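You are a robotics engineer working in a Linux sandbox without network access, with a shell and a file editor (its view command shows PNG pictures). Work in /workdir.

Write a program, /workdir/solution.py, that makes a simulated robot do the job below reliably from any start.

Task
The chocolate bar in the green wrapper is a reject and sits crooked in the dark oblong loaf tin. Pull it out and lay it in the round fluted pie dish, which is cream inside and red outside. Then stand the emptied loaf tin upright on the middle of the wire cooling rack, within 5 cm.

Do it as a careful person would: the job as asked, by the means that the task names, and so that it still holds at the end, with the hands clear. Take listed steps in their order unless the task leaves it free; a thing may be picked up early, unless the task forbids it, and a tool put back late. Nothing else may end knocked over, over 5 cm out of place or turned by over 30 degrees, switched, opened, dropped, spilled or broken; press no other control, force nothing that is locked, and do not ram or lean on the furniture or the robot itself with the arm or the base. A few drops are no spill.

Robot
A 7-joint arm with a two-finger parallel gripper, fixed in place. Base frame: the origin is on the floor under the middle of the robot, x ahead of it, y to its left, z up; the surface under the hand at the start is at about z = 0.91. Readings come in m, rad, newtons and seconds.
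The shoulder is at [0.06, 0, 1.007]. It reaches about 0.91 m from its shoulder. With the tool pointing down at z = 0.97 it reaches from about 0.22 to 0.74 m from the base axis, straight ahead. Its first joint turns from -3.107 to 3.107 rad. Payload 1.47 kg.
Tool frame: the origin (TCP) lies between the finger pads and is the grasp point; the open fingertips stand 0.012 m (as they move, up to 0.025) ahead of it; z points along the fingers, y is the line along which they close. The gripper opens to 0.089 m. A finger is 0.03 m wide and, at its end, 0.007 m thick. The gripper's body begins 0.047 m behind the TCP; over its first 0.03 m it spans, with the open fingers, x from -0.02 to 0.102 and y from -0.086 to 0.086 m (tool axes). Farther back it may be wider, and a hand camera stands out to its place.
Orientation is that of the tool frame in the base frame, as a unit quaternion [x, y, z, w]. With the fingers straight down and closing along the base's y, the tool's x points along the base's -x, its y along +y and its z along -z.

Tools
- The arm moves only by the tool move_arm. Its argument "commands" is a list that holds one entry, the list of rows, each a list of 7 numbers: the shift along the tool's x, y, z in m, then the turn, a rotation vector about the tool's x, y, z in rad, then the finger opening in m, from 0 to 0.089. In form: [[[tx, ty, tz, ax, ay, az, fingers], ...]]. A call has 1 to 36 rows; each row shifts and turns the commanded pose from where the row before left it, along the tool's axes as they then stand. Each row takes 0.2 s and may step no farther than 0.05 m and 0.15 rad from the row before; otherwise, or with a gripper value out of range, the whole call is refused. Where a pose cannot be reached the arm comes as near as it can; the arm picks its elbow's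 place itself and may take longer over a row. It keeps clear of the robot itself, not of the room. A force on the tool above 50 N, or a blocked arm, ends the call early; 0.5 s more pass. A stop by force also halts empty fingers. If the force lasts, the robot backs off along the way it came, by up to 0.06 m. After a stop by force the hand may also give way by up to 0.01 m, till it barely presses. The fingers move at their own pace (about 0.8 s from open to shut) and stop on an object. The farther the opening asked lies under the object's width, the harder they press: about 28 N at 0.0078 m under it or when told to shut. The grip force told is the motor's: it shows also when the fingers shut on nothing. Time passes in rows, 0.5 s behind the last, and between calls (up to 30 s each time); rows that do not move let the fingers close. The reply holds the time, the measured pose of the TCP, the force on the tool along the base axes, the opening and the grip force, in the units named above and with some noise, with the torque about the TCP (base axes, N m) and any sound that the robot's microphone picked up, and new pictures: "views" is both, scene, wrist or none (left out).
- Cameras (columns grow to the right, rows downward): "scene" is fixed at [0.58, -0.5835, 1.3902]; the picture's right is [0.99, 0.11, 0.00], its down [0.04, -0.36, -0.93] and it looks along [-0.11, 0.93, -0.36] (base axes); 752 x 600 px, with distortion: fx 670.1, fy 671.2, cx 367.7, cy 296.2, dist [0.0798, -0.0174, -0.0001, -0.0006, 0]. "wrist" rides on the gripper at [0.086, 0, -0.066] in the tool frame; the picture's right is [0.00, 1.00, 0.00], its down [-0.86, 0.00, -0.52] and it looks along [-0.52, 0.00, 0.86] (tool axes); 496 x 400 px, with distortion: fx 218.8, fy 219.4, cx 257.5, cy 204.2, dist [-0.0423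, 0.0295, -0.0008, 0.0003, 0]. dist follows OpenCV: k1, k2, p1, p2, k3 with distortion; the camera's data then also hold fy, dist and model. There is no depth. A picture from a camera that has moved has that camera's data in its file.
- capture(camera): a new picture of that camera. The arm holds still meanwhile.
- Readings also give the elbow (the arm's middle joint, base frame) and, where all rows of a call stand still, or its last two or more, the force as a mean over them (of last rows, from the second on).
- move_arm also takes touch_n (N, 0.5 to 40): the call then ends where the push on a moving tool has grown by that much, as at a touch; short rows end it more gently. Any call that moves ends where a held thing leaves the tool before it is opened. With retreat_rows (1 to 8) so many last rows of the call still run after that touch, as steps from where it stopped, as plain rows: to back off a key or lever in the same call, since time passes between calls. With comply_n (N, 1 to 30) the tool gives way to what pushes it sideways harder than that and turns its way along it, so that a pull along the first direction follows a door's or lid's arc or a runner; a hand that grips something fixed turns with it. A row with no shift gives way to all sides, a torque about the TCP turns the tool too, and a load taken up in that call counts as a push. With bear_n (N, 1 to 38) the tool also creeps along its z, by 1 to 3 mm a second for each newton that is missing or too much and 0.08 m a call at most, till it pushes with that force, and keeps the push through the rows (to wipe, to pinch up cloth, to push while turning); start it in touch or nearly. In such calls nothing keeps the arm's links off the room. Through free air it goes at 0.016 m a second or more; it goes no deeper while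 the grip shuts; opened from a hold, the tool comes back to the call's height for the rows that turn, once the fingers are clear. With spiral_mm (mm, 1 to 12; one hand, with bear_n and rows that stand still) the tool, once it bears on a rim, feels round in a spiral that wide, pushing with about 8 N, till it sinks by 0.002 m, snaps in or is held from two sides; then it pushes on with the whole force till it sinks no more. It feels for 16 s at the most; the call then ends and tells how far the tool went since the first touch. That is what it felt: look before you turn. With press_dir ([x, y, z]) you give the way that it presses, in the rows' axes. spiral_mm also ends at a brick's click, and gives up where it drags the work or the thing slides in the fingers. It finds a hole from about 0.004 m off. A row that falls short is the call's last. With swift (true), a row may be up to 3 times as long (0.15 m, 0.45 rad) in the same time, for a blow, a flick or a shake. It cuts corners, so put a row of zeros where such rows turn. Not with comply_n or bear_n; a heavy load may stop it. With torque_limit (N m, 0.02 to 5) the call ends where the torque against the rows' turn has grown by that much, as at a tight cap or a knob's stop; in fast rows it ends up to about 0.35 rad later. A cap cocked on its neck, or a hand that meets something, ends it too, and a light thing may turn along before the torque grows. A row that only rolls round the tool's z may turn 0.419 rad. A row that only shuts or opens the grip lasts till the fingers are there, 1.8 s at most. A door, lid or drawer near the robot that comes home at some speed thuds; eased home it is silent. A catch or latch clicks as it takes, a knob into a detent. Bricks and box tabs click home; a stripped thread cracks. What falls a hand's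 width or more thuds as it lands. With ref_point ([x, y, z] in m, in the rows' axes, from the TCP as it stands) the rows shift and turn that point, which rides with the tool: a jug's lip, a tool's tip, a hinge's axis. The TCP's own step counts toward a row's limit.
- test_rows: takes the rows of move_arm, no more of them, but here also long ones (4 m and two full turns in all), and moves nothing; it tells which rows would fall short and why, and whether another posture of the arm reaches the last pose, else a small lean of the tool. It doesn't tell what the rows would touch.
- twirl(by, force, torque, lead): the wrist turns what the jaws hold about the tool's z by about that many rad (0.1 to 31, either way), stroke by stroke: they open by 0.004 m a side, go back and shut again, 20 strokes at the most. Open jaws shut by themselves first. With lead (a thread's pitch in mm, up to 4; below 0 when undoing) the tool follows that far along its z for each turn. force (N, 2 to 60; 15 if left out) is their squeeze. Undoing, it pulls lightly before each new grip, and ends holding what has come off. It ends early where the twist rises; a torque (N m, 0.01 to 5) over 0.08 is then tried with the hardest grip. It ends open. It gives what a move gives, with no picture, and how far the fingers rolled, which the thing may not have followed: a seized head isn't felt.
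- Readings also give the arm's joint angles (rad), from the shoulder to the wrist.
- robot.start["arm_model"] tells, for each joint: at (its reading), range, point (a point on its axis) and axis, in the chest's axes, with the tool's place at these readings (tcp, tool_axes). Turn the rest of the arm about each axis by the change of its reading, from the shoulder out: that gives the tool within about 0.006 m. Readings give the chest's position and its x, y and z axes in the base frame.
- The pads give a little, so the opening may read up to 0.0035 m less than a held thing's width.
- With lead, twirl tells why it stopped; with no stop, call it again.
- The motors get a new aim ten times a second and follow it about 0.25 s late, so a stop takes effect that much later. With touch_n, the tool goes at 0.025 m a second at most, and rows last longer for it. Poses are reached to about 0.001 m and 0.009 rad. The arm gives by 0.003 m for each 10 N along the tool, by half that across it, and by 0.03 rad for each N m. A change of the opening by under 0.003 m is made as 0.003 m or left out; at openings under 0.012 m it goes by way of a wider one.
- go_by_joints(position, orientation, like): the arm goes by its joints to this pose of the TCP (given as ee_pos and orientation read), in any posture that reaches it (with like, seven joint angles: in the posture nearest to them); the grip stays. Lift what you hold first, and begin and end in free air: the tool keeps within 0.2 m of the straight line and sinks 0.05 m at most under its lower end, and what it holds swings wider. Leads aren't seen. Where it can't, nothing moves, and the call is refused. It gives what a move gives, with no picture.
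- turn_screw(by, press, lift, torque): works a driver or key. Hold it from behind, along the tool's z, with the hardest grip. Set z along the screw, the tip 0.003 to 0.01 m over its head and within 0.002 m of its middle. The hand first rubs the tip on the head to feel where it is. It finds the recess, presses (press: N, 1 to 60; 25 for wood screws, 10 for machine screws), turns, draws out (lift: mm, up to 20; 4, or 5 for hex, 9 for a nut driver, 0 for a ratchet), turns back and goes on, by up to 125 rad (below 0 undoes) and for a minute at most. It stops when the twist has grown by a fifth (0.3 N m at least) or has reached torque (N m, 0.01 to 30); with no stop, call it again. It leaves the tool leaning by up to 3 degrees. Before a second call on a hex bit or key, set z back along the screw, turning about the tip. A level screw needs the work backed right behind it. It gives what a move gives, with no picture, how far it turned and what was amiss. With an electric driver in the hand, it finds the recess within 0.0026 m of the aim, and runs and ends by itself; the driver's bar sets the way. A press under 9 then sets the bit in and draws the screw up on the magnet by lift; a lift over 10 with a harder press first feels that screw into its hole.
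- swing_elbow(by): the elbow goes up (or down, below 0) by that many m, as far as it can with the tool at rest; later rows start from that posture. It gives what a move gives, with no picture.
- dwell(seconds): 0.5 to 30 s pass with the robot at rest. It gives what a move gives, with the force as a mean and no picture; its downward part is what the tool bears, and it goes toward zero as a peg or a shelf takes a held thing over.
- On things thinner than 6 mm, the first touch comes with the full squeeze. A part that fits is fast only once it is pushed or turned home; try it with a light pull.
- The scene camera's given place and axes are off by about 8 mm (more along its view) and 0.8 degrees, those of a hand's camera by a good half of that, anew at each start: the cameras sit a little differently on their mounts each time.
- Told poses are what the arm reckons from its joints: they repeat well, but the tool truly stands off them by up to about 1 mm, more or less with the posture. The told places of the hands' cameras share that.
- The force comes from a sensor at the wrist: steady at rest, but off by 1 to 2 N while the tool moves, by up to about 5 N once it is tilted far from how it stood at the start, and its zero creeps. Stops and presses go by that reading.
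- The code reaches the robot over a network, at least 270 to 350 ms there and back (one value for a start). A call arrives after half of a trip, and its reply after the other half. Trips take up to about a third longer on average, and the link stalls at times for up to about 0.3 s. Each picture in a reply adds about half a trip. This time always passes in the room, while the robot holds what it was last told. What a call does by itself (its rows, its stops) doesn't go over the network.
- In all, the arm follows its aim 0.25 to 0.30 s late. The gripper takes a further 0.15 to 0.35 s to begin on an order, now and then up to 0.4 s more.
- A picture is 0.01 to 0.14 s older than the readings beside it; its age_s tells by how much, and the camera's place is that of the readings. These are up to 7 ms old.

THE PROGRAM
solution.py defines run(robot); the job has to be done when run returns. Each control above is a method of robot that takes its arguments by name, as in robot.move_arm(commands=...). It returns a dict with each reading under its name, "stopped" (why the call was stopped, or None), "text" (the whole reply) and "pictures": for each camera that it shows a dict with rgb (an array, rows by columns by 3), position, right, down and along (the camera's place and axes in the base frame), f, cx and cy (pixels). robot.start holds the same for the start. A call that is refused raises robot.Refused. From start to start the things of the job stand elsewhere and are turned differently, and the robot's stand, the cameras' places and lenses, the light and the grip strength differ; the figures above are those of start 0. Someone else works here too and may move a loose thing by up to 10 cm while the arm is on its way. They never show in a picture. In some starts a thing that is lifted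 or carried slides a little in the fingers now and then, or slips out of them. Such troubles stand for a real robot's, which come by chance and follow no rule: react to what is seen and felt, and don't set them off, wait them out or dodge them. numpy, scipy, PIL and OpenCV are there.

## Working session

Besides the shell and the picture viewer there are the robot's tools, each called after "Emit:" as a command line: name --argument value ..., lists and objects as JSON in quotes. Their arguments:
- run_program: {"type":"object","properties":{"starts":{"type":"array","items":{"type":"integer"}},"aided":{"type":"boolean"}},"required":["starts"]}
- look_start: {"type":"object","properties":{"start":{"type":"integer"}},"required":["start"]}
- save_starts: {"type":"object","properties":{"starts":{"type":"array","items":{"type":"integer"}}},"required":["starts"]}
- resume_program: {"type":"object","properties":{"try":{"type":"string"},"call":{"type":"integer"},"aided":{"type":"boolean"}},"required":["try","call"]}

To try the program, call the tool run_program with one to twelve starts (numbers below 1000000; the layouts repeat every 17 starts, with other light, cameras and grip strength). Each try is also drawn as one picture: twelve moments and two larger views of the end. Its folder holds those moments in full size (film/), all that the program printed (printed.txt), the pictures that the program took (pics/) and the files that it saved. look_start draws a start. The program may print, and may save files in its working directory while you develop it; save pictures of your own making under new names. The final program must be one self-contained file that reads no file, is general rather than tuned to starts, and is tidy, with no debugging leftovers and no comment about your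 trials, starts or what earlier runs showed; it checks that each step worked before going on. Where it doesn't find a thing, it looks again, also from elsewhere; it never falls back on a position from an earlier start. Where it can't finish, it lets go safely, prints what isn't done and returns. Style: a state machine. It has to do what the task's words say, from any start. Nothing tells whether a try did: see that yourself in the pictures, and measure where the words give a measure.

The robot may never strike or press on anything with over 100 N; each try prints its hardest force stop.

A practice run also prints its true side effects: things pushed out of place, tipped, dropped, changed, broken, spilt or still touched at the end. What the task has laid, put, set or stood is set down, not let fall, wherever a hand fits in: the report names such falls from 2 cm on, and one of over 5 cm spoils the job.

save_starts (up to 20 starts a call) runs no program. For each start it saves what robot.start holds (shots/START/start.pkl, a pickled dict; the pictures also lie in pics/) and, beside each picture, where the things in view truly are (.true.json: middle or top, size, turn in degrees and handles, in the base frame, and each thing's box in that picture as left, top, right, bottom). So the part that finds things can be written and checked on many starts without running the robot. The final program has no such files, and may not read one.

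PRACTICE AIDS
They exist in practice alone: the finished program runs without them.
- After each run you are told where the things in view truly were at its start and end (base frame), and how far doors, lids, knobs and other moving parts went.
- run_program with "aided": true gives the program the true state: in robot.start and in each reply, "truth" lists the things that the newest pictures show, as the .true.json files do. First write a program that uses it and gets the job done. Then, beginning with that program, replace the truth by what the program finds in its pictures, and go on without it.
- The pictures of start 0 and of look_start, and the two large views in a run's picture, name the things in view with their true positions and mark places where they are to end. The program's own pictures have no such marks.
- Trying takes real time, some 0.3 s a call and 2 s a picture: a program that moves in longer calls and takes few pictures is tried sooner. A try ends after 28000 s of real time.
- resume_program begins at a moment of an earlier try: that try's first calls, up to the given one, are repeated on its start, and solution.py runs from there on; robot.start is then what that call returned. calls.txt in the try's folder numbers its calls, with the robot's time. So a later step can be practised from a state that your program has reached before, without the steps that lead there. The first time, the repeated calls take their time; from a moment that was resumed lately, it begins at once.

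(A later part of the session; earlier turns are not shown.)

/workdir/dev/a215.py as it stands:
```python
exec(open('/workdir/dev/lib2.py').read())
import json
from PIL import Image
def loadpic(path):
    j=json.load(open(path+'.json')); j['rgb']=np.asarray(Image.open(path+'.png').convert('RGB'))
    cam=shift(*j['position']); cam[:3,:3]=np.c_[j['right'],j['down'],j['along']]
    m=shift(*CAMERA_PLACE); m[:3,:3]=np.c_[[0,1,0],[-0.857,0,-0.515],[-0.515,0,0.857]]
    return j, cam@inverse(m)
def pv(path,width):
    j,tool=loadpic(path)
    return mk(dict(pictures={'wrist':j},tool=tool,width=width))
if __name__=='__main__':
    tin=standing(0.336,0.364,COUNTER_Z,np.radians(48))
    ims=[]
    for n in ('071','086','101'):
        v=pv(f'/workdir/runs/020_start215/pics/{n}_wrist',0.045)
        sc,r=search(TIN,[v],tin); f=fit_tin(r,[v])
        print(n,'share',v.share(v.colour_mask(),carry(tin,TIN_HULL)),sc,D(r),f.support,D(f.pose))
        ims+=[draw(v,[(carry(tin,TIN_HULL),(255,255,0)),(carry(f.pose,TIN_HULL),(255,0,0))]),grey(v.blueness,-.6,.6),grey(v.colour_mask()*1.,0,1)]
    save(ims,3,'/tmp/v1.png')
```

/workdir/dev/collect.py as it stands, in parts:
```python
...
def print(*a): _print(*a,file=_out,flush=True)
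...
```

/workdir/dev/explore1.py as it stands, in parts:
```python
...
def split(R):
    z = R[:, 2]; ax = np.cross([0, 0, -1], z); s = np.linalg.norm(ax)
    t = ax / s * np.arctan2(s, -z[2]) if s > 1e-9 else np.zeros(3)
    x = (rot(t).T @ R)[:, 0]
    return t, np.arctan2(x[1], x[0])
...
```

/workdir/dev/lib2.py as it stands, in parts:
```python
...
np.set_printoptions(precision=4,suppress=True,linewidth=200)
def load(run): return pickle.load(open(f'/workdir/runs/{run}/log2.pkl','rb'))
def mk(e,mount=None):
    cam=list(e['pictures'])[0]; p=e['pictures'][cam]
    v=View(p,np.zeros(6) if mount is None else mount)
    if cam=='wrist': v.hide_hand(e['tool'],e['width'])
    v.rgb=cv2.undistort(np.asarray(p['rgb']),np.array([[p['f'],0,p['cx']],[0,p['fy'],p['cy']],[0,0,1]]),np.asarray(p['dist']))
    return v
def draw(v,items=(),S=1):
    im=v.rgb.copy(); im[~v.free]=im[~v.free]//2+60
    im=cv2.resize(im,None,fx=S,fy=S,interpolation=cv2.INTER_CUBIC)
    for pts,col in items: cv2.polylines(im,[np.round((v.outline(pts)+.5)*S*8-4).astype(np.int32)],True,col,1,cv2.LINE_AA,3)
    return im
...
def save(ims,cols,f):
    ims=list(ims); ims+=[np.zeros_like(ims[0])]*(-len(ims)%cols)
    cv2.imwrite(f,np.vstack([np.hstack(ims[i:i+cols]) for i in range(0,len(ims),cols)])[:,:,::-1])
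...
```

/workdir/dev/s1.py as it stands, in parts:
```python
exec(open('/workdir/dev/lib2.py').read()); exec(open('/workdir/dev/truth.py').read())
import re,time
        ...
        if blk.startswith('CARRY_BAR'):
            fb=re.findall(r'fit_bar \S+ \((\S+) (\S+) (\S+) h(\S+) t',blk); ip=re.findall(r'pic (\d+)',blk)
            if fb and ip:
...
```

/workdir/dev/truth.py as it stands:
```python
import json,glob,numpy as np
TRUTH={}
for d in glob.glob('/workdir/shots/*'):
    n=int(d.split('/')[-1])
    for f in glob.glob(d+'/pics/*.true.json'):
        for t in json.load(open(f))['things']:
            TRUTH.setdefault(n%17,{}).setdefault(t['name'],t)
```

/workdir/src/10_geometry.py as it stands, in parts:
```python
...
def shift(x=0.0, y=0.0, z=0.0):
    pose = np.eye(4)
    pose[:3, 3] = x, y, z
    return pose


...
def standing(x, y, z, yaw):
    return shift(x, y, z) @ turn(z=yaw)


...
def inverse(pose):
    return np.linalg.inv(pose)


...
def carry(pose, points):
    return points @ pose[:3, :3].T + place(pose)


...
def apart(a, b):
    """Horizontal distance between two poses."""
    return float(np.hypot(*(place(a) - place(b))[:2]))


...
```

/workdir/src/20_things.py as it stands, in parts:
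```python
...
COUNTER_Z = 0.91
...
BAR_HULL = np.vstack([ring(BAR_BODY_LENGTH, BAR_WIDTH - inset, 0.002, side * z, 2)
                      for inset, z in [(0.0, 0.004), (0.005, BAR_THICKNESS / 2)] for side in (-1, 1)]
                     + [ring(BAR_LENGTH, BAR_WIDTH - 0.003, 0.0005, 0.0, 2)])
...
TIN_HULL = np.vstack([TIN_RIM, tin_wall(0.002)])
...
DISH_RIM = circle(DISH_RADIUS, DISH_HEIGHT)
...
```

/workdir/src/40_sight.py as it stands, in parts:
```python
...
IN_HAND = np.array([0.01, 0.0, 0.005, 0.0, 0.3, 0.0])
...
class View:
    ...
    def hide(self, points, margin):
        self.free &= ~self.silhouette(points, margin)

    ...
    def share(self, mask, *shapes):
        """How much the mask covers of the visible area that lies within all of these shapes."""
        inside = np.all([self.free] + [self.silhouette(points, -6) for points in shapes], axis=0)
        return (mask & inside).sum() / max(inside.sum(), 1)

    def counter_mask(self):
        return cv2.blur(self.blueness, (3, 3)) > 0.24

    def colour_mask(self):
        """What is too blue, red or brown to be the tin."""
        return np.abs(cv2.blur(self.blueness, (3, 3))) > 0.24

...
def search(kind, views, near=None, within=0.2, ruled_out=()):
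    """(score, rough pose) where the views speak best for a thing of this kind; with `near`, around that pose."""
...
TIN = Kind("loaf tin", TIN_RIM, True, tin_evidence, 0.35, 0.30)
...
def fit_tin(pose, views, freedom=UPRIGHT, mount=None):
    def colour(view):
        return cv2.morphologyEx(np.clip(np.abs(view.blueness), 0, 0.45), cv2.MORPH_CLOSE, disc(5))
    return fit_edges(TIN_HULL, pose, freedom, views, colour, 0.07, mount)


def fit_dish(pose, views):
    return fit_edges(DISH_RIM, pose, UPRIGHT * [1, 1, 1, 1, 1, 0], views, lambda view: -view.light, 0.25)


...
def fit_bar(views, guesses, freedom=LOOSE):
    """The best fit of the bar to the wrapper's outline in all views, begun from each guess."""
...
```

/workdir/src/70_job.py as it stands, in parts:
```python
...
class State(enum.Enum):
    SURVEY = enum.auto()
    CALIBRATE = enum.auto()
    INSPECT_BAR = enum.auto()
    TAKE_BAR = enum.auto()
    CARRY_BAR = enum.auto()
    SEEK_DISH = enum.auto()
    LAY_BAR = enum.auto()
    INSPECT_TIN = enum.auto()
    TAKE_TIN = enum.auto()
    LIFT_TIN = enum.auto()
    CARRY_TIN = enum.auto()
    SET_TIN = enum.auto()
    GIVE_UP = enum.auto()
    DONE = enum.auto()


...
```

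View /tmp/v1.png

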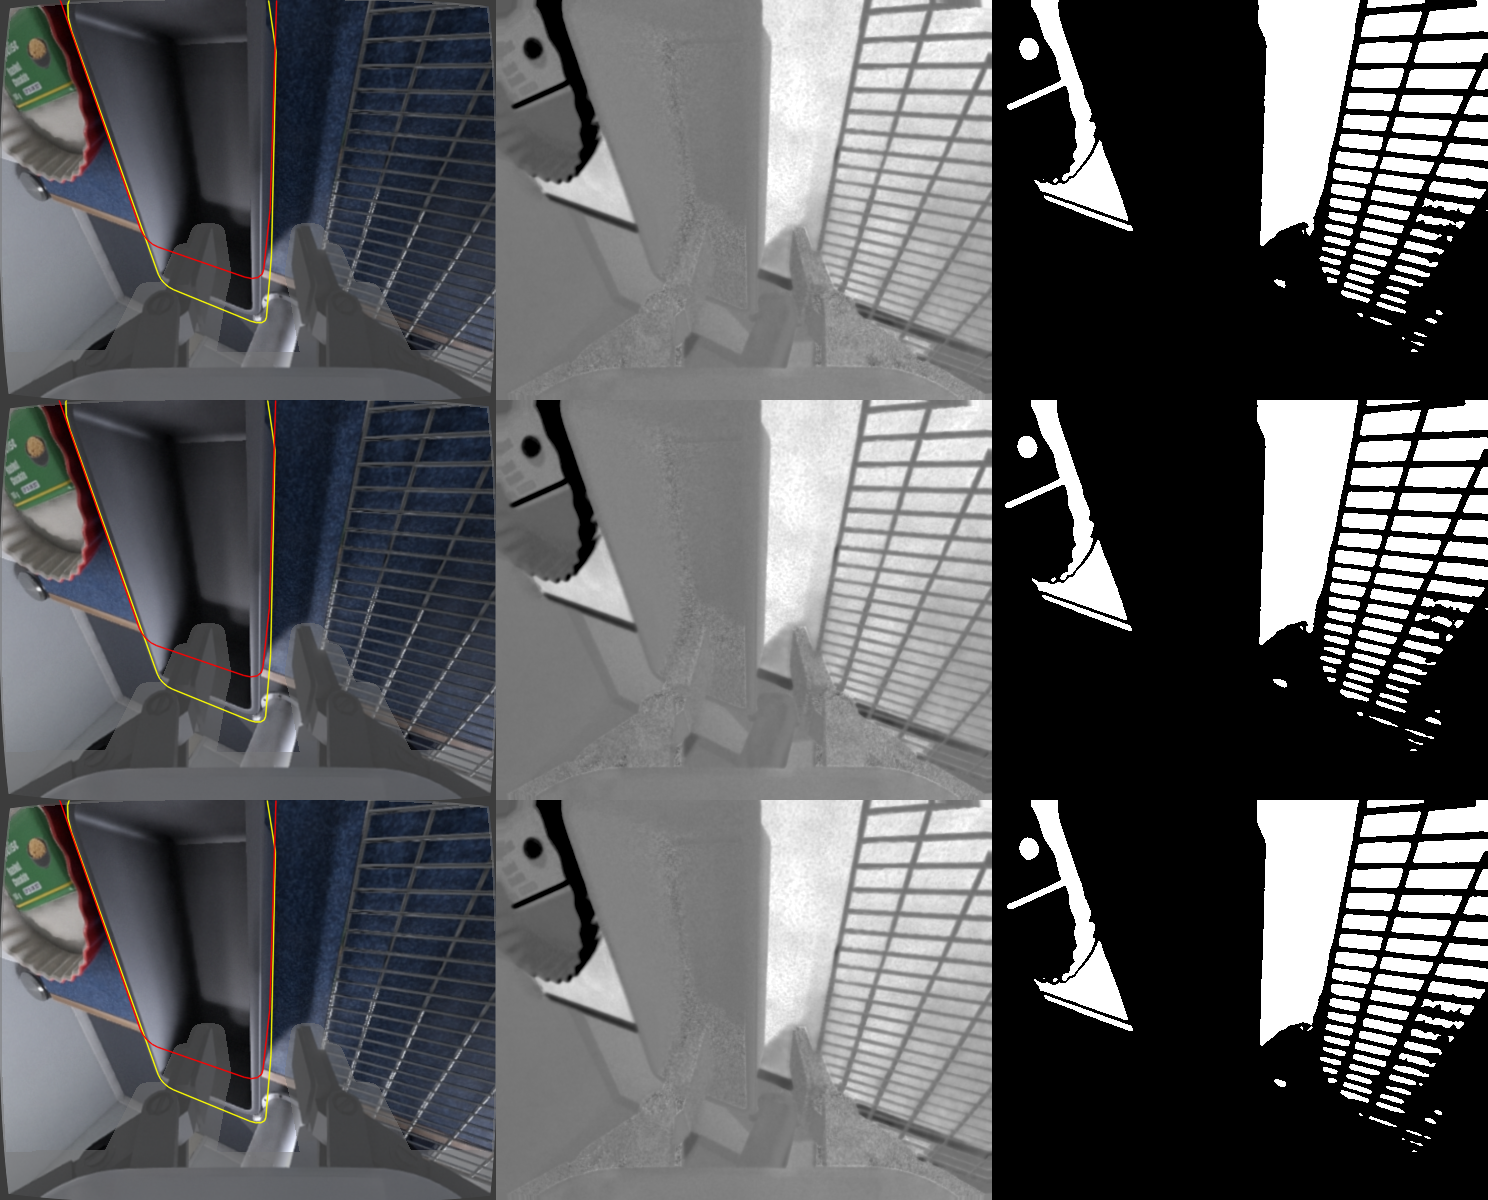

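```bash
cd /workdir && cat > dev/a_low.py <<'EOF'
exec(open('/workdir/dev/lib2.py').read())
import re,os
runs=sorted(glob.glob('/workdir/runs/*/log2.pkl'))
print(len(runs))
for f in runs:
    run=f.split('/')[-2]
    if int(run[:3])<10: continue
    txt=open(f.replace('log2.pkl','out.txt')).read()
    # in-hand fits
    for m in re.finditer(r'== CARRY_BAR\n(.*?)(?===)',txt,re.S):
        s=m.group(1)
        fb=re.findall(r'fit_bar (.*)',s); fd=re.findall(r'fit_dish (.*)',s); sh=re.findall(r'share (.*)',s)
        print(run,fb,fd,sh)
EOF
python3 dev/a_low.py | cut -c1-220; grep -l "dish isn't seen" runs/*/printed.txt; python3 -c "
exec(open('dev/truth.py').read())
for k in sorted(TRUTH): print(k,[ (n) for n in TRUTH[k]])
" | head -20
```

```text
58
011_start172 [] [] []
011_start172 ['0.93 (0.0815 0.5284 1.0413 h57.6 t0.2) '] ['0.74 (0.0809 0.5270 0.9100 h0.0 t0.0) '] ['0.000']
011_start173 [] [] []
011_start173 ['0.75 (0.1591 0.5496 1.0391 h-25.6 t1.9) '] ['0.73 (0.1579 0.5497 0.9100 h0.0 t0.0) '] ['0.000']
011_start174 [] [] []
011_start174 ['0.92 (0.2296 0.5936 1.0432 h-31.3 t0.5) '] ['0.62 (0.2287 0.5937 0.9100 h0.0 t0.0) '] ['0.000']
011_start175 [] [] []
011_start175 ['0.90 (0.6068 -0.1875 1.0460 h56.1 t2.7) '] ['0.67 (0.6057 -0.1877 0.9100 h0.0 t0.0) '] ['0.000']
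011_start176 [] [] []
011_start176 ['1.00 (0.2758 0.6800 1.0495 h87.6 t10.3) '] ['0.89 (0.2758 0.6774 0.9100 h0.0 t0.0) '] ['0.000']
011_start177 [] [] []
011_start177 [] [] []
011_start177 ['0.96 (0.1601 0.6310 1.0482 h125.7 t5.6) '] ['0.87 (0.1605 0.6305 0.9100 h0.0 t0.0) '] ['0.000']
011_start178 [] [] []
011_start178 [] [] []
011_start178 [] [] []
011_start178 [] [] []
011_start178 ['0.72 (0.5095 0.2592 1.0367 h90.0 t4.9) '] ['0.95 (0.5103 0.2577 0.9100 h0.0 t0.0) '] ['0.000']
015_start171 ['0.83 (0.7569 0.2208 1.0406 h17.6 t2.1) '] ['0.00 (0.7591 0.2214 0.9100 h0.0 t0.0) ', '0.00 (0.6550 0.3750 0.9100 h0.0 t0.0) '] []
015_start171 ['0.95 (0.6552 0.3754 1.0357 h32.2 t9.5) '] ['0.06 (0.6582 0.3621 0.9100 h0.0 t0.0) ', '0.16 (0.5549 0.5278 0.9100 h0.0 t0.0) '] []
015_start171 ['1.00 (0.5562 0.5289 1.0358 h46.4 t10.3) '] ['0.09 (0.5484 0.5333 0.9100 h0.0 t0.0) ', '0.15 (0.4899 0.6434 0.9100 h0.0 t0.0) '] []
015_start171 ['0.98 (0.5189 0.5940 1.0388 h52.1 t14.4) '] ['0.14 (0.4819 0.6781 0.9100 h0.0 t0.0) ', '0.00 (0.3900 0.7000 0.9100 h0.0 t0.0) '] []
015_start171 ['0.98 (0.4891 0.6152 1.0365 h54.9 t12.8) '] ['0.00 (0.3900 0.7000 0.9100 h0.0 t0.0) ', '0.00 (0.3500 0.7600 0.9100 h0.0 t0.0) '] []
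015_start171 ['1.00 (0.4809 0.6206 1.0350 h46.9 t10.7) '] ['0.00 (0.3500 0.7600 0.9100 h0.0 t0.0) ', '0.00 (0.4000 0.6500 0.9100 h0.0 t0.0) '] []
015_start171 ['0.92 (0.3994 0.6501 1.0354 h62.7 t8.6) '] ['0.00 (0.3979 0.6479 0.9100 h0.0 t0.0) ', '0.00 (0.3650 0.5650 0.9100 h0.0 t0.0) '] []
015_start171 ['0.92 (0.3658 0.5666 1.0397 h61.3 t12.4) '] ['0.00 (0.3650 0.5650 0.9100 h0.0 t0.0) ', '0.22 (0.5134 0.5416 0.9100 h0.0 t0.0) '] []
015_start171 [] [] []
015_start171 ['0.85 (0.6764 0.2172 1.0291 h19.5 t7.8) '] ['0.96 (0.6769 0.2158 0.9100 h0.0 t0.0) '] ['0.000']
015_start179 ['0.74 (0.2095 0.6109 1.0340 h136.2 t7.7) '] ['0.00 (0.2159 0.6187 0.9100 h0.0 t0.0) ', '0.00 (0.1600 0.7100 0.9100 h0.0 t0.0) '] []
015_start179 ['0.75 (0.1602 0.7109 1.0394 h96.9 t1.2) '] ['0.00 (0.1600 0.7100 0.9100 h0.0 t0.0) ', '1.00 (0.2455 0.6449 0.9100 h0.0 t0.0) '] []
015_start179 ['0.96 (0.2454 0.6450 1.0420 h88.8 t1.2) '] ['0.85 (0.2473 0.6440 0.9100 h0.0 t0.0) '] ['0.000']
015_start180 ['0.73 (0.2123 0.6005 1.0371 h60.5 t0.9) '] ['0.00 (0.2126 0.5997 0.9100 h0.0 t0.0) ', '0.87 (0.3038 0.6091 0.9100 h0.0 t0.0) '] []
015_start180 ['0.75 (0.3047 0.6097 1.0362 h53.5 t3.0) '] ['0.81 (0.3052 0.6093 0.9100 h0.0 t0.0) '] ['0.000']
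015_start181 ['0.86 (0.2430 0.5442 1.0404 h146.6 t0.3) '] ['0.00 (0.2450 0.5454 0.9100 h0.0 t0.0) ', '0.78 (0.2115 0.5914 0.9100 h0.0 t0.0) '] []
015_start181 ['0.80 (0.2110 0.5917 1.0390 h150.4 t1.2) '] ['0.61 (0.2097 0.5929 0.9100 h0.0 t0.0) '] ['0.000']
015_start182 ['0.93 (0.2168 0.5165 1.0531 h178.4 t7.3) '] ['0.00 (0.2142 0.5163 0.9100 h0.0 t0.0) ', '0.86 (0.1896 0.5845 0.9100 h0.0 t0.0) '] []
015_start182 ['0.84 (0.1929 0.5841 1.0497 h-177.5 t5.2) '] ['0.83 (0.1902 0.5845 0.9100 h0.0 t0.0) '] ['0.000']
015_start183 ['0.73 (0.2721 0.6624 1.0339 h102.2 t4.9) '] ['0.87 (0.2977 0.6469 0.9100 h0.0 t0.0) ', '0.87 (0.2977 0.6470 0.9100 h0.0 t0.0) '] ['0.148']
015_start183 ['0.75 (0.2983 0.6455 1.0339 h99.7 t5.0) '] ['0.74 (0.2983 0.6462 0.9100 h0.0 t0.0) '] ['0.000']
015_start184 ['0.75 (0.2253 0.6803 1.0378 h106.4 t1.4) '] ['0.12 (0.2312 0.6931 0.9100 h0.0 t0.0) ', '0.00 (0.1150 0.7200 0.9100 h0.0 t0.0) '] []
015_start184 ['0.64 (0.1148 0.7193 1.0327 h85.7 t2.8) '] ['0.00 (0.1150 0.7200 0.9100 h0.0 t0.0) ', '1.00 (0.1737 0.6472 0.9100 h0.0 t0.0) '] []
015_start184 ['0.68 (0.1737 0.6465 1.0339 h80.1 t3.0) '] ['0.81 (0.1746 0.6458 0.9100 h0.0 t0.0) '] ['0.000']
015_start192 ['0.81 (0.5966 -0.1070 1.0385 h63.4 t3.4) '] ['0.06 (0.5982 -0.1232 0.9100 h0.0 t0.0) ', '0.00 (0.7700 -0.2050 0.9100 h0.0 t0.0) '] []
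015_start192 ['0.89 (0.6968 -0.1632 1.0391 h121.9 t2.5) '] ['0.12 (0.7675 -0.2090 0.9100 h0.0 t0.0) ', '0.68 (0.6094 -0.1817 0.9100 h0.0 t0.0) '] []
015_start192 ['0.88 (0.6086 -0.1810 1.0397 h116.6 t2.4) '] ['0.54 (0.6063 -0.1826 0.9100 h0.0 t0.0) '] ['0.000']
016_start171 ['0.92 (0.6757 0.2138 1.0393 h19.4 t1.1) '] ['0.98 (0.6771 0.2156 0.9100 h0.0 t0.0) '] ['0.000']
016_start171 ['0.98 (0.7037 0.2760 1.0451 h22.8 t7.1) '] ['1.00 (0.6780 0.2162 0.9100 h0.0 t0.0) '] ['0.171']
016_start171 ['0.97 (0.6759 0.2168 1.0429 h19.6 t4.6) '] ['0.99 (0.6773 0.2158 0.9100 h0.0 t0.0) '] ['0.000']
016_start171 ['0.89 (0.6318 0.1424 1.0371 h14.1 t2.2) '] ['0.00 (0.6344 0.1435 0.9100 h0.0 t0.0) '] []
016_start171 ['0.92 (0.6737 0.2132 1.0400 h19.1 t0.7) '] ['0.98 (0.6773 0.2159 0.9100 h0.0 t0.0) '] ['0.000']
016_start171 ['0.94 (0.7565 0.1785 1.0430 h14.4 t5.0) '] ['0.00 (0.7585 0.1785 0.9100 h0.0 t0.0) '] []
016_start171 ['0.94 (0.6772 0.2166 1.0497 h19.1 t6.5) '] ['0.95 (0.6767 0.2154 0.9100 h0.0 t0.0) '] ['0.000']
016_start172 ['0.96 (0.0833 0.5294 1.0432 h42.7 t2.7) '] ['0.98 (0.0828 0.5288 0.9100 h0.0 t0.0) '] ['0.000']
016_start172 ['0.96 (0.0252 0.6023 1.0450 h48.4 t3.3) '] ['0.19 (0.0165 0.5929 0.9100 h0.0 t0.0) '] []
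016_start172 ['0.96 (0.0833 0.5307 1.0414 h42.9 t0.7) '] ['0.99 (0.0825 0.5288 0.9100 h0.0 t0.0) '] ['0.000']
016_start172 ['0.98 (0.1125 0.4834 1.0464 h39.0 t5.4) '] ['0.00 (0.1099 0.4818 0.9100 h0.0 t0.0) '] []
016_start172 ['0.96 (0.0834 0.5280 1.0418 h42.4 t0.3) '] ['0.99 (0.0825 0.5283 0.9100 h0.0 t0.0) '] ['0.000']
016_start172 ['0.98 (-0.0099 0.5570 1.0414 h52.5 t0.4) '] ['0.00 (-0.0098 0.5562 0.9100 h0.0 t0.0) '] []
016_start172 ['0.98 (0.0845 0.5315 1.0452 h42.7 t4.4) '] ['0.99 (0.0826 0.5286 0.9100 h0.0 t0.0) '] ['0.000']
016_start174 ['0.81 (0.2294 0.5944 1.0386 h148.8 t1.0) '] ['0.56 (0.2287 0.5930 0.9100 h0.0 t0.0) '] ['0.000']
016_start174 ['0.87 (0.2839 0.5892 1.0399 h144.6 t1.3) '] ['0.00 (0.2844 0.5888 0.9100 h0.0 t0.0) '] []
016_start174 ['0.85 (0.2281 0.5950 1.0401 h149.0 t1.2) '] ['0.56 (0.2286 0.5933 0.9100 h0.0 t0.0) '] ['0.000']
016_start174 ['0.94 (0.1585 0.5852 1.0391 h155.5 t1.4) '] ['0.00 (0.1590 0.5857 0.9100 h0.0 t0.0) '] []
016_start174 ['0.84 (0.2275 0.5939 1.0394 h149.3 t1.3) '] ['0.55 (0.2286 0.5933 0.9100 h0.0 t0.0) '] ['0.000']
016_start174 ['0.94 (0.2210 0.5197 1.0403 h147.2 t1.4) '] ['0.00 (0.2219 0.5193 0.9100 h0.0 t0.0) '] []
016_start174 ['0.84 (0.2297 0.5920 1.0387 h149.4 t1.4) '] ['0.58 (0.2284 0.5940 0.9100 h0.0 t0.0) '] ['0.000']
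016_start178 ['0.79 (0.5110 0.2582 1.0374 h104.4 t3.1) '] ['0.55 (0.5088 0.2599 0.9100 h0.0 t0.0) '] ['0.000']
016_start178 ['0.80 (0.5330 0.1660 1.0377 h94.5 t1.7) '] ['0.00 (0.5320 0.1664 0.9100 h0.0 t0.0) '] []
016_start178 ['0.83 (0.5115 0.2594 1.0415 h104.7 t1.0) '] ['0.55 (0.5091 0.2598 0.9100 h0.0 t0.0) '] ['0.001']
016_start178 ['0.93 (0.4585 0.2503 1.0412 h106.7 t1.3) '] ['0.00 (0.4588 0.2496 0.9100 h0.0 t0.0) '] []
016_start178 ['0.92 (0.5084 0.2606 1.0442 h105.0 t0.1) '] ['0.54 (0.5091 0.2599 0.9100 h0.0 t0.0) '] ['0.000']
016_start178 ['0.74 (0.5237 0.3579 1.0423 h112.2 t0.2) '] ['0.00 (0.5247 0.3612 0.9100 h0.0 t0.0) '] []
016_start178 ['0.83 (0.5086 0.2660 1.0323 h105.4 t1.1) '] ['0.52 (0.5095 0.2594 0.9100 h0.0 t0.0) '] ['0.000']
016_start179 ['0.85 (0.2488 0.6437 1.0400 h133.9 t2.6) '] ['0.89 (0.2476 0.6439 0.9100 h0.0 t0.0) '] ['0.000']
016_start179 ['0.95 (0.2531 0.7038 1.0405 h74.7 t0.3) '] ['0.87 (0.2473 0.6434 0.9100 h0.0 t0.0) '] ['0.316']
016_start179 ['0.76 (0.2468 0.6445 1.0421 h73.8 t0.7) '] ['0.73 (0.2473 0.6436 0.9100 h0.0 t0.0) '] ['0.000']
016_start179 ['0.78 (0.1742 0.6763 1.0425 h80.7 t0.0) '] ['0.00 (0.1736 0.6765 0.9100 h0.0 t0.0) '] []
016_start179 ['0.95 (0.2469 0.6436 1.0430 h73.8 t0.1) '] ['0.73 (0.2470 0.6436 0.9100 h0.0 t0.0) '] ['0.000']
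016_start179 ['0.79 (0.2492 0.6826 1.0421 h74.3 t0.7) '] [] []
016_start179 ['0.79 (0.2489 0.6836 1.0417 h74.3 t1.0) '] [] []
016_start179 ['0.81 (0.2495 0.6851 1.0410 h74.3 t1.1) '] [] []
016_start179 ['0.79 (0.2495 0.6850 1.0406 h74.3 t0.9) '] [] []
016_start179 ['0.77 (0.2485 0.6852 1.0394 h74.3 t1.2) '] [] []
016_start179 ['0.93 (0.2485 0.6851 1.0394 h74.3 t1.1) '] [] []
016_start179 ['0.76 (0.2479 0.6863 1.0384 h74.8 t1.3) '] [] []
016_start179 ['0.79 (0.2479 0.6866 1.0379 h74.8 t1.3) '] [] []
016_start179 ['0.75 (0.2481 0.6869 1.0372 h74.8 t1.2) '] [] []
016_start179 ['0.76 (0.2476 0.6876 1.0367 h74.8 t1.3) '] [] []
016_start179 ['0.95 (0.2477 0.6876 1.0369 h74.8 t1.1) '] [] []
016_start182 ['0.94 (0.1883 0.5851 1.0450 h-177.9 t8.3) '] ['0.79 (0.1898 0.5846 0.9100 h0.0 t0.0) '] ['0.000']
016_start182 ['0.94 (0.2413 0.5918 1.0450 h178.1 t6.0) '] ['0.09 (0.2384 0.5876 0.9100 h0.0 t0.0) '] []
016_start182 ['0.94 (0.1897 0.5864 1.0466 h-177.8 t7.2) '] ['0.81 (0.1897 0.5843 0.9100 h0.0 t0.0) '] ['0.000']
016_start182 ['0.95 (0.1862 0.6443 1.0463 h-157.3 t7.6) '] [] []
016_start182 ['0.86 (0.1863 0.6449 1.0402 h-156.3 t1.3) '] [] []
016_start182 ['0.85 (0.1857 0.6458 1.0387 h-155.7 t1.2) '] [] []
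016_start182 ['0.95 (0.1846 0.6466 1.0437 h-155.0 t8.1) '] [] []
016_start182 ['0.82 (0.1838 0.6469 1.0311 h-154.0 t5.6) '] [] []
016_start182 ['0.94 (0.1842 0.6477 1.0416 h-153.6 t7.4) '] [] []
016_start182 ['0.84 (0.1831 0.6482 1.0291 h-152.9 t5.4) '] [] []
016_start182 ['0.89 (0.1835 0.6490 1.0352 h-152.2 t2.2) '] [] []
016_start182 ['0.94 (0.1831 0.6490 1.0401 h-151.7 t7.4) '] [] []
016_start182 ['0.93 (0.1825 0.6496 1.0386 h-151.2 t7.1) '] [] []
016_start182 ['0.76 (0.1824 0.6496 1.0254 h-150.7 t6.4) '] [] []
016_start182 ['0.82 (0.1816 0.6500 1.0267 h-150.3 t5.7) '] [] []
016_start182 ['0.86 (0.1816 0.6511 1.0326 h-149.7 t1.4) '] [] []
016_start184 ['0.87 (0.1749 0.6451 1.0323 h140.0 t7.8) '] ['0.88 (0.1749 0.6462 0.9100 h0.0 t0.0) '] ['0.000']
016_start184 ['0.88 (0.1868 0.6975 1.0368 h94.8 t0.7) '] ['0.00 (0.1869 0.6990 0.9100 h0.0 t0.0) '] []
016_start184 ['0.62 (0.1744 0.6446 1.0433 h95.1 t4.4) '] ['0.72 (0.1750 0.6452 0.9100 h0.0 t0.0) '] ['0.000']
016_start184 ['0.63 (0.2061 0.5990 1.0448 h91.6 t4.5) '] ['0.00 (0.2099 0.5957 0.9100 h0.0 t0.0) '] []
016_start184 ['0.69 (0.1742 0.6432 1.0417 h94.9 t1.8) '] ['0.71 (0.1744 0.6451 0.9100 h0.0 t0.0) '] ['0.000']
016_start184 ['0.63 (0.0775 0.6593 1.0434 h103.6 t4.4) '] ['0.10 (0.0628 0.6817 0.9100 h0.0 t0.0) '] []
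016_start184 ['0.73 (0.1735 0.6453 1.0432 h95.2 t3.2) '] ['0.72 (0.1746 0.6450 0.9100 h0.0 t0.0) '] ['0.000']
016_start192 ['0.67 (0.6065 -0.1848 1.0391 h56.2 t4.6) '] ['0.60 (0.6082 -0.1829 0.9100 h0.0 t0.0) '] ['0.000']
016_start192 ['0.67 (0.5835 -0.2500 1.0402 h49.5 t4.5) '] ['0.00 (0.5821 -0.2504 0.9100 h0.0 t0.0) '] []
016_start192 ['0.92 (0.6057 -0.1871 1.0423 h41.3 t0.8) '] ['0.62 (0.6057 -0.1864 0.9100 h0.0 t0.0) '] ['0.000']
016_start192 ['0.86 (0.5467 -0.2077 1.0416 h36.9 t1.0) '] ['0.08 (0.5694 -0.1995 0.9100 h0.0 t0.0) '] []
016_start192 ['0.91 (0.6058 -0.1878 1.0427 h41.2 t1.1) '] ['0.66 (0.6058 -0.1863 0.9100 h0.0 t0.0) '] ['0.000']
016_start192 ['0.87 (0.5816 -0.2574 1.0417 h33.9 t1.0) '] ['0.07 (0.5829 -0.2578 0.9100 h0.0 t0.0) '] []
016_start192 ['0.91 (0.6072 -0.1853 1.0425 h41.3 t1.1) '] ['0.66 (0.6059 -0.1859 0.9100 h0.0 t0.0) '] ['0.000']
017_start171 [] [] []
017_start171 ['0.91 (0.6767 0.2157 1.0349 h19.2 t3.1) '] ['0.99 (0.6773 0.2153 0.9100 h0.0 t0.0) '] ['0.000']
017_start182 [] [] []
017_start182 ['0.97 (0.1927 0.5843 1.0551 h2.7 t9.2) '] ['0.78 (0.1895 0.5839 0.9100 h0.0 t0.0) '] ['0.000']
017_start185 ['0.92 (0.0966 0.4612 1.0526 h144.9 t12.0) '] ['0.17 (0.1035 0.4619 0.9100 h0.0 t0.0) '] []
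017_start185 ['0.98 (0.1189 0.5438 1.0464 h143.5 t10.0) '] ['0.83 (0.1214 0.5428 0.9100 h0.0 t0.0) '] ['0.000']
017_start186 ['0.90 (0.3308 0.6008 1.0370 h155.4 t2.4) '] ['0.11 (0.3245 0.6029 0.9100 h0.0 t0.0) '] []
017_start186 ['0.88 (0.2872 0.5954 1.0328 h159.4 t1.3) '] ['0.86 (0.2829 0.5969 0.9100 h0.0 t0.0) '] ['0.000']
017_start187 ['0.90 (0.1945 0.7052 1.0446 h-115.9 t8.4) '] ['0.22 (0.2395 0.6835 0.9100 h0.0 t0.0) '] []
017_start187 ['0.86 (0.2487 0.6849 1.0435 h-120.5 t8.0) '] ['0.49 (0.2473 0.6811 0.9100 h0.0 t0.0) '] ['0.000']
017_start190 ['0.78 (0.1778 0.6461 1.0444 h124.2 t3.1) '] ['0.38 (0.2225 0.5913 0.9100 h0.0 t0.0) '] ['0.211']
017_start190 [] [] []
018_start172 ['0.98 (0.0836 0.5314 1.0520 h42.5 t9.8) '] ['0.95 (0.0833 0.5295 0.9100 h0.0 t0.0) '] ['0.000']
018_start172 ['0.77 (0.0819 0.5281 1.0480 h27.8 t4.3) '] ['0.69 (0.0814 0.5278 0.9100 h0.0 t0.0) '] ['0.000']
018_start172 ['0.92 (0.0810 0.5276 1.0418 h27.4 t0.2) '] ['0.70 (0.0811 0.5268 0.9100 h0.0 t0.0) '] ['0.000']
018_start175 ['0.76 (0.6075 -0.1870 1.0394 h56.0 t2.7) '] ['0.69 (0.6073 -0.1852 0.9100 h0.0 t0.0) '] ['0.001']
018_start175 ['0.92 (0.6077 -0.1869 1.0468 h56.0 t4.7) '] ['0.73 (0.6060 -0.1883 0.9100 h0.0 t0.0) '] ['0.000']
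018_start175 ['0.92 (0.6078 -0.1860 1.0410 h56.0 t0.8) '] ['0.83 (0.6072 -0.1863 0.9100 h0.0 t0.0) '] ['0.000']
018_start177 [] [] []
018_start177 ['0.79 (0.1567 0.6324 1.0467 h141.1 t2.4) '] ['0.63 (0.1579 0.6308 0.9100 h0.0 t0.0) '] ['0.001']
018_start177 ['0.88 (0.1609 0.6302 1.0210 h6.2 t13.5) '] ['0.99 (0.1588 0.6290 0.9100 h0.0 t0.0) '] ['0.000']
018_start177 [] [] []
018_start177 ['0.67 (0.1639 0.6278 1.0477 h-23.6 t0.3) '] ['0.87 (0.1599 0.6298 0.9100 h0.0 t0.0) '] ['0.000']
018_start178 [] [] []
018_start178 ['0.82 (0.5087 0.2613 1.0412 h105.0 t1.4) '] ['0.57 (0.5089 0.2598 0.9100 h0.0 t0.0) '] ['0.000']
018_start178 ['0.80 (0.5102 0.2593 1.0394 h105.1 t4.7) '] ['0.67 (0.5097 0.2592 0.9100 h0.0 t0.0) '] ['0.000']
018_start178 [] [] []
018_start178 ['0.95 (0.5101 0.2582 1.0427 h90.0 t0.9) '] ['0.82 (0.5097 0.2591 0.9100 h0.0 t0.0) '] ['0.000']
018_start183 ['0.97 (0.2996 0.6455 1.0372 h114.6 t0.9) '] ['0.73 (0.2987 0.6463 0.9100 h0.0 t0.0) '] ['0.000']
018_start190 ['0.87 (0.1597 0.5511 1.0405 h-40.1 t1.3) '] ['0.59 (0.1587 0.5506 0.9100 h0.0 t0.0) '] ['0.000']
018_start190 ['0.91 (0.1601 0.5511 1.0415 h-25.3 t1.1) '] ['0.57 (0.1581 0.5507 0.9100 h0.0 t0.0) '] ['0.000']
018_start190 [] [] []
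018_start190 ['0.87 (0.1607 0.5510 1.0404 h-25.2 t1.3) '] ['0.69 (0.1586 0.5502 0.9100 h0.0 t0.0) '] ['0.000']
runs/016_start171/printed.txt
runs/016_start172/printed.txt
runs/016_start174/printed.txt
runs/016_start178/printed.txt
runs/016_start179/printed.txt
runs/016_start182/printed.txt
runs/016_start184/printed.txt
runs/016_start192/printed.txt
runs/017_start185/printed.txt
runs/017_start186/printed.txt
runs/017_start187/printed.txt
runs/017_start190/printed.txt
0 ['chocolate bar', 'pie dish', 'loaf tin', 'rack', 'cooling rack', 'corner drawer', 'cooker oven dial']
1 ['chocolate bar', 'pie dish', 'loaf tin', 'rack', 'cooling rack', 'cooker oven dial', 'cooker-side drawer', 'cooker front right knob', 'corner drawer', 'cooker back right knob']
2 ['chocolate bar', 'pie dish', 'loaf tin', 'rack', 'cooling rack', 'corner drawer', 'cooker oven dial', 'cooker front right knob', 'batter bowl', 'cooker-side drawer']
3 ['chocolate bar', 'pie dish', 'loaf tin', 'rack', 'cooker-side drawer', 'cooling rack']
4 ['chocolate bar', 'pie dish', 'loaf tin', 'rack', 'batter bowl', 'corner drawer']
5 ['chocolate bar', 'pie dish', 'loaf tin', 'rack', 'cooling rack', 'batter bowl', 'cooker oven dial']
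6 ['chocolate bar', 'pie dish', 'loaf tin', 'rack', 'cooling rack', 'corner drawer', 'cooker-side drawer', 'batter bowl']
7 ['chocolate bar', 'pie dish', 'loaf tin', 'rack', 'batter bowl', 'cooling rack', 'cooker-side drawer']
8 ['chocolate bar', 'pie dish', 'loaf tin', 'rack', 'cooling rack', 'corner drawer', 'cooker oven dial', 'cooker-side drawer']
9 ['chocolate bar', 'pie dish', 'loaf tin', 'rack', 'cooling rack', 'corner drawer', 'batter bowl']
10 ['chocolate bar', 'pie dish', 'loaf tin', 'rack', 'cooling rack']
11 ['chocolate bar', 'pie dish', 'loaf tin', 'rack', 'cooker oven dial', 'cooling rack', 'corner drawer', 'cooker-side drawer', 'red canister lid']
12 ['chocolate bar', 'loaf tin', 'rack', 'batter bowl', 'cooling rack', 'corner drawer', 'pie dish', 'cooker-side drawer']
13 ['chocolate bar', 'pie dish', 'loaf tin', 'rack', 'cooker-side drawer', 'corner drawer', 'cooling rack']
14 ['chocolate bar', 'pie dish', 'loaf tin', 'rack', 'cooling rack', 'corner drawer', 'cooker oven dial', 'cooker-side drawer']
15 ['chocolate bar', 'pie dish', 'loaf tin', 'rack', 'cooling rack', 'corner drawer', 'cooker oven dial', 'cooker front right knob', 'cooker-side drawer']
16 ['chocolate bar', 'pie dish', 'loaf tin', 'rack', 'cooker oven dial', 'cooling rack', 'corner drawer']
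```

```bash
cd /workdir && cat > dev/a_low2.py <<'EOF'
exec(open('/workdir/dev/lib2.py').read())
exec(open('/workdir/dev/truth.py').read())
import re,os
ims=[];seen=set()
for f in sorted(glob.glob('/workdir/runs/*/log2.pkl')):
    run=f.split('/')[-2]
    if int(run[:3])<16: continue
    n=int(run.split('start')[1])
    L=load(run); txt=open(f.replace('log2.pkl','out.txt')).read()
    for m in re.finditer(r'== CARRY_BAR\n((?:(?!==).)*?)== LAY_BAR\n(.*?)(?===)',txt,re.S):
        a,b=m.groups()
        pa=re.findall(r'pic (\d+)',a); pb=re.findall(r'pic (\d+)',b)
        fb=re.findall(r'fit_bar \S+ \((\S+) (\S+) (\S+) h(\S+) t',a); fd=re.findall(r'fit_dish (\S+) \((\S+) (\S+)',a)
        if not(pa and pb and fb and fd): continue
        ea,eb=L['log'][int(pa[0])],L['log'][int(pb[0])]
        x,y,z,h=map(float,fb[0]); bar=standing(x,y,z,np.radians(h)); grip=inverse(bar)@ea['tool']
        dish=standing(float(fd[0][1]),float(fd[0][2]),COUNTER_Z,0)
        v=mk(eb,L['mount']); bar2=eb['tool']@inverse(grip)
        fbar=fit_bar([v],[bar2],IN_HAND)
        v.hide(carry(bar2,BAR_HULL),12)
        fit=fit_dish(dish,[v])
        off=[fit_dish(dish@shift(dx,dy),[v]) for dx,dy in [(.03,0),(-.03,0),(0,.03),(0,-.03),(.06,0),(-.06,0),(0,.06),(0,-.06)]]
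        sh=[v.share(v.counter_mask(),carry(dish@shift(dx,dy),DISH_RIM)) for dx,dy in [(.03,0),(-.03,0),(0,.03),(0,-.03),(.06,0),(-.06,0),(0,.06),(0,-.06)]]
        print(run,n%17,'high',fd[0][0],'low %.2f %d d%.3f'%(fit.support,fit.points,apart(fit.pose,dish)),' off:',' '.join('%.2f/%.2f'%(o.support,s) for o,s in zip(off,sh)))
        if run not in seen: seen.add(run); ims.append(cv2.resize(draw(v,[(carry(fit.pose,DISH_RIM),(255,255,0))]),None,fx=.7,fy=.7))
save(ims[:20],5,'/tmp/v1.png')
EOF
python3 dev/a_low2.py | cut -c1-220
```

```text
017_start171 1 high 0.99 low 0.72 169 d0.001  off: 0.13/0.33 0.74/0.03 0.71/0.11 0.72/0.21 0.11/0.49 0.00/0.09 0.74/0.14 0.00/0.41
017_start182 12 high 0.78 low 0.64 118 d0.002  off: 0.64/0.00 0.62/0.04 0.00/0.04 0.00/0.08 0.14/0.00 0.53/0.04 0.00/0.08 0.00/0.10
017_start185 15 high 0.83 low 0.68 152 d0.001  off: 0.70/0.12 0.24/0.00 0.67/0.08 0.67/0.02 0.11/0.14 0.00/0.00 0.08/0.21 0.00/0.03
017_start186 16 high 0.86 low 0.62 85 d0.000  off: 0.57/0.02 0.68/0.01 0.00/0.02 0.00/0.04 0.00/0.08 0.68/0.01 0.00/0.05 0.00/0.07
017_start187 0 high 0.49 low 0.55 163 d0.002  off: 0.18/0.26 0.59/0.00 0.55/0.08 0.54/0.08 0.14/0.33 0.00/0.00 0.44/0.09 0.47/0.16
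```

View /tmp/v1.png

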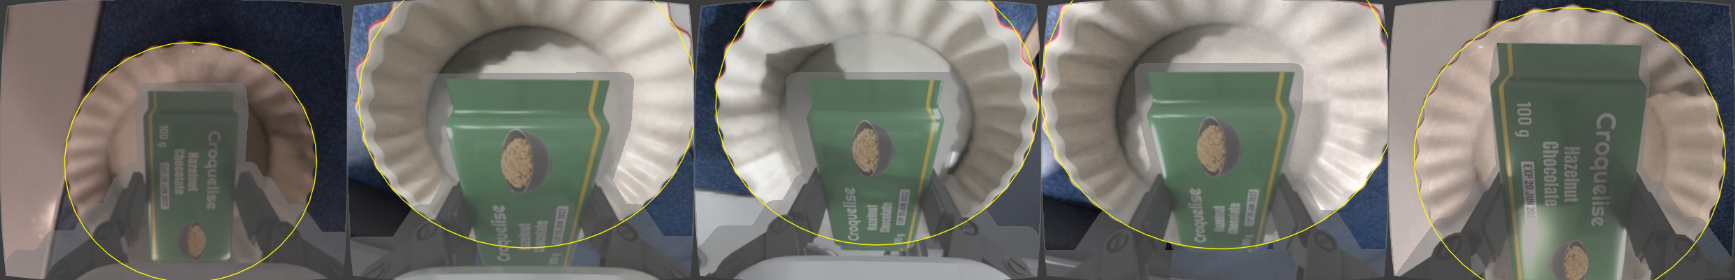

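```bash
cd /workdir && grep -l "turned in the fingers" runs/*/printed.txt; grep -c "tin isn't where" runs/0{19,20}*/printed.txt | tr '\n' ' '; cat > dev/a_stay.py <<'EOF'
exec(open('/workdir/dev/a215.py').read().split("if __name__")[0])
import re
from multiprocessing import Pool
cases=[]
for f in sorted(glob.glob('/workdir/runs/*/log2.pkl')):
    run=f.split('/')[-2]
    if int(run[:3])<9: continue
    txt=open(f.replace('log2.pkl','out.txt')).read()
    for m in re.finditer(r'== INSPECT_TIN\n((?:(?!==).)*?)== TAKE_TIN\n((?:(?!==).)*?)== (\w+)',txt,re.S):
        a,b,nxt=m.groups()
        ft=re.findall(r'fit_tin \S+ \((\S+) (\S+) (\S+) h(\S+) t',a); p=re.findall(r'pic (\d+)',b)
        if ft and p and nxt=='LIFT_TIN':
            x,y,z,h=map(float,ft[-1]); cases.append((run,int(p[0]),standing(x,y,z,np.radians(h))))
cases.append(('215',0,standing(0.336,0.364,COUNTER_Z,np.radians(48))))
def one(c):
    run,i,tin=c
    if run=='215': v=pv('/workdir/runs/020_start215/pics/071_wrist',0.045)
    else: L=load(run); v=mk(L['log'][i],L['mount'])
    out=[]
    for d in (0,0.05,-0.05,0.09,-0.09):
        bel=tin@shift(d)
        best=fit_tin(search(TIN,[v],bel)[1],[v]); here=fit_tin(bel,[v])
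        sh=v.share(v.colour_mask(),carry(bel,TIN_HULL))
        out.append('%s%s %.2f'%('F' if sh>=.05 else '-','M' if best.support>=.55 and apart(best.pose,bel)>=.035 else '-',best.points/max(here.points,1)))
    return run+'  '+' | '.join(out)
with Pool(6) as p: print('\n'.join(p.map(one,cases)))
EOF
OMP_NUM_THREADS=1 python3 dev/a_stay.py
```

```text
runs/019_start204/printed.txt:0 runs/019_start205/printed.txt:0 runs/019_start206/printed.txt:1 runs/019_start207/printed.txt:1 runs/019_start208/printed.txt:0 runs/019_start209/printed.txt:0 runs/019_start210/printed.txt:0 runs/019_start211/printed.txt:0 runs/019_start212/printed.txt:0 runs/020_start213/printed.txt:0 runs/020_start214/printed.txt:0 runs/020_start215/printed.txt:16 runs/020_start216/printed.txt:0 runs/020_start217/printed.txt:0 runs/020_start218/printed.txt:0 runs/020_start219/printed.txt:1 runs/020_start220/printed.txt:0 011_start172  -- 1.00 | -M 1.00 | -M 1.00 | -M 1.00 | -M 1.49
011_start172  -- 0.85 | -- 0.98 | -- 1.15 | -- 0.99 | -- 1.38
011_start173  -- 0.99 | -M 1.01 | -M 1.06 | -M 1.18 | -M 1.07
011_start173  -- 1.00 | -M 1.00 | -M 1.01 | -M 1.06 | -M 1.04
011_start173  -- 0.98 | -M 1.01 | -M 1.01 | -M 1.07 | -M 1.00
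011_start174  -- 1.00 | -M 1.00 | -M 1.00 | -M 1.00 | -M 1.00
011_start174  -- 1.01 | -- 1.07 | -- 1.40 | -- 1.22 | -- 1.79
011_start175  -- 1.00 | -M 1.13 | -M 1.14 | -M 1.14 | -M 1.14
011_start175  -- 0.17 | -- 0.20 | -- 0.16 | -- 0.28 | -- 0.16
011_start176  -M 1.17 | -- 1.00 | -M 1.37 | -- 1.00 | -M 1.21
011_start176  -- 1.00 | -M 0.99 | -M 1.00 | -M 1.00 | -M 1.03
011_start176  -- 1.01 | -M 1.01 | -M 1.01 | -M 1.66 | -M 1.01
011_start177  -- 0.98 | -M 1.23 | -M 0.97 | -M 1.17 | -M 1.00
011_start177  -- 1.00 | -M 1.00 | -M 1.00 | -M 1.24 | -M 1.00
011_start178  -- 0.98 | -M 0.98 | -M 1.01 | -M 1.00 | -M 0.98
011_start178  F- 0.97 | F- 0.95 | -- 1.36 | F- 1.07 | -- 2.04
011_start178  F- 1.00 | F- 1.00 | -- 1.37 | F- 1.08 | -- 2.16
015_start171  -- 1.00 | -M 0.98 | -M 1.48 | -M 1.19 | -M 1.89
015_start179  -- 1.00 | -- 1.00 | -M 1.05 | -M 1.01 | -M 1.07
015_start179  -- 1.00 | -M 1.00 | -M 1.00 | -M 1.00 | FM 0.98
015_start180  -- 1.00 | -M 1.01 | -M 1.18 | -M 2.32 | -M 1.18
015_start180  -- 1.00 | -M 1.00 | -M 1.00 | -M 1.00 | FM 1.01
015_start181  -- 1.00 | -M 1.05 | -M 1.04 | -- 0.99 | -M 1.03
015_start181  -- 1.00 | -M 1.00 | -M 1.15 | -M 1.00 | -M 1.38
015_start182  -- 0.99 | -M 1.07 | -M 1.00 | -M 1.07 | -M 0.98
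015_start183  -- 1.01 | -M 0.98 | -M 1.01 | -M 1.30 | -M 1.99
015_start183  -- 1.00 | -M 0.99 | -M 0.92 | -M 0.99 | -M 0.89
015_start184  -- 0.94 | -- 1.01 | -M 1.01 | -M 1.00 | -M 1.04
015_start184  -- 1.00 | -M 0.99 | -M 1.01 | -M 1.30 | -M 1.00
015_start192  -- 1.00 | -M 1.16 | -M 1.01 | -M 1.00 | -M 1.13
015_start192  -- 1.00 | -M 1.01 | -M 1.05 | -M 1.00 | -M 1.05
017_start171  -- 1.01 | -M 1.01 | -M 1.45 | -M 1.27 | -M 1.67
017_start171  -- 0.99 | -M 0.99 | -M 1.01 | -M 1.00 | FM 1.01
017_start171  -- 1.00 | -M 1.01 | -M 1.00 | -M 1.00 | -M 1.16
017_start171  -- 1.00 | -M 1.01 | -M 1.01 | -M 1.00 | -M 1.04
017_start182  -- 1.00 | -M 1.08 | -M 0.99 | -M 1.08 | -M 1.00
017_start182  -- 1.00 | -M 1.00 | -M 1.00 | -M 1.00 | FM 1.00
017_start185  -- 0.98 | -M 1.20 | -M 1.51 | -M 1.25 | -M 1.18
017_start185  -- 1.00 | -M 1.42 | -M 1.00 | -M 1.45 | -M 1.01
017_start186  -- 1.00 | -M 1.21 | -M 1.31 | -M 1.19 | -M 2.25
017_start186  -- 1.01 | -M 1.08 | -M 1.06 | -M 1.01 | -M 2.24
017_start186  -- 1.03 | -M 1.17 | -M 1.01 | FM 1.00 | -M 1.01
017_start186  -- 1.04 | -M 1.05 | -M 1.11 | -M 1.54 | FM 1.05
017_start186  -- 0.98 | -M 0.98 | -M 0.99 | -M 0.99 | FM 1.00
017_start187  -- 1.01 | -M 1.05 | -M 1.04 | -M 1.03 | -M 1.05
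017_start187  -- 1.00 | -M 1.00 | -M 1.00 | -M 1.11 | FM 0.93
018_start183  -- 0.99 | -M 0.99 | -M 0.99 | -M 1.23 | -M 1.87
215  -M 0.99 | -- 1.01 | -M 1.12 | -- 1.02 | -M 1.01
```

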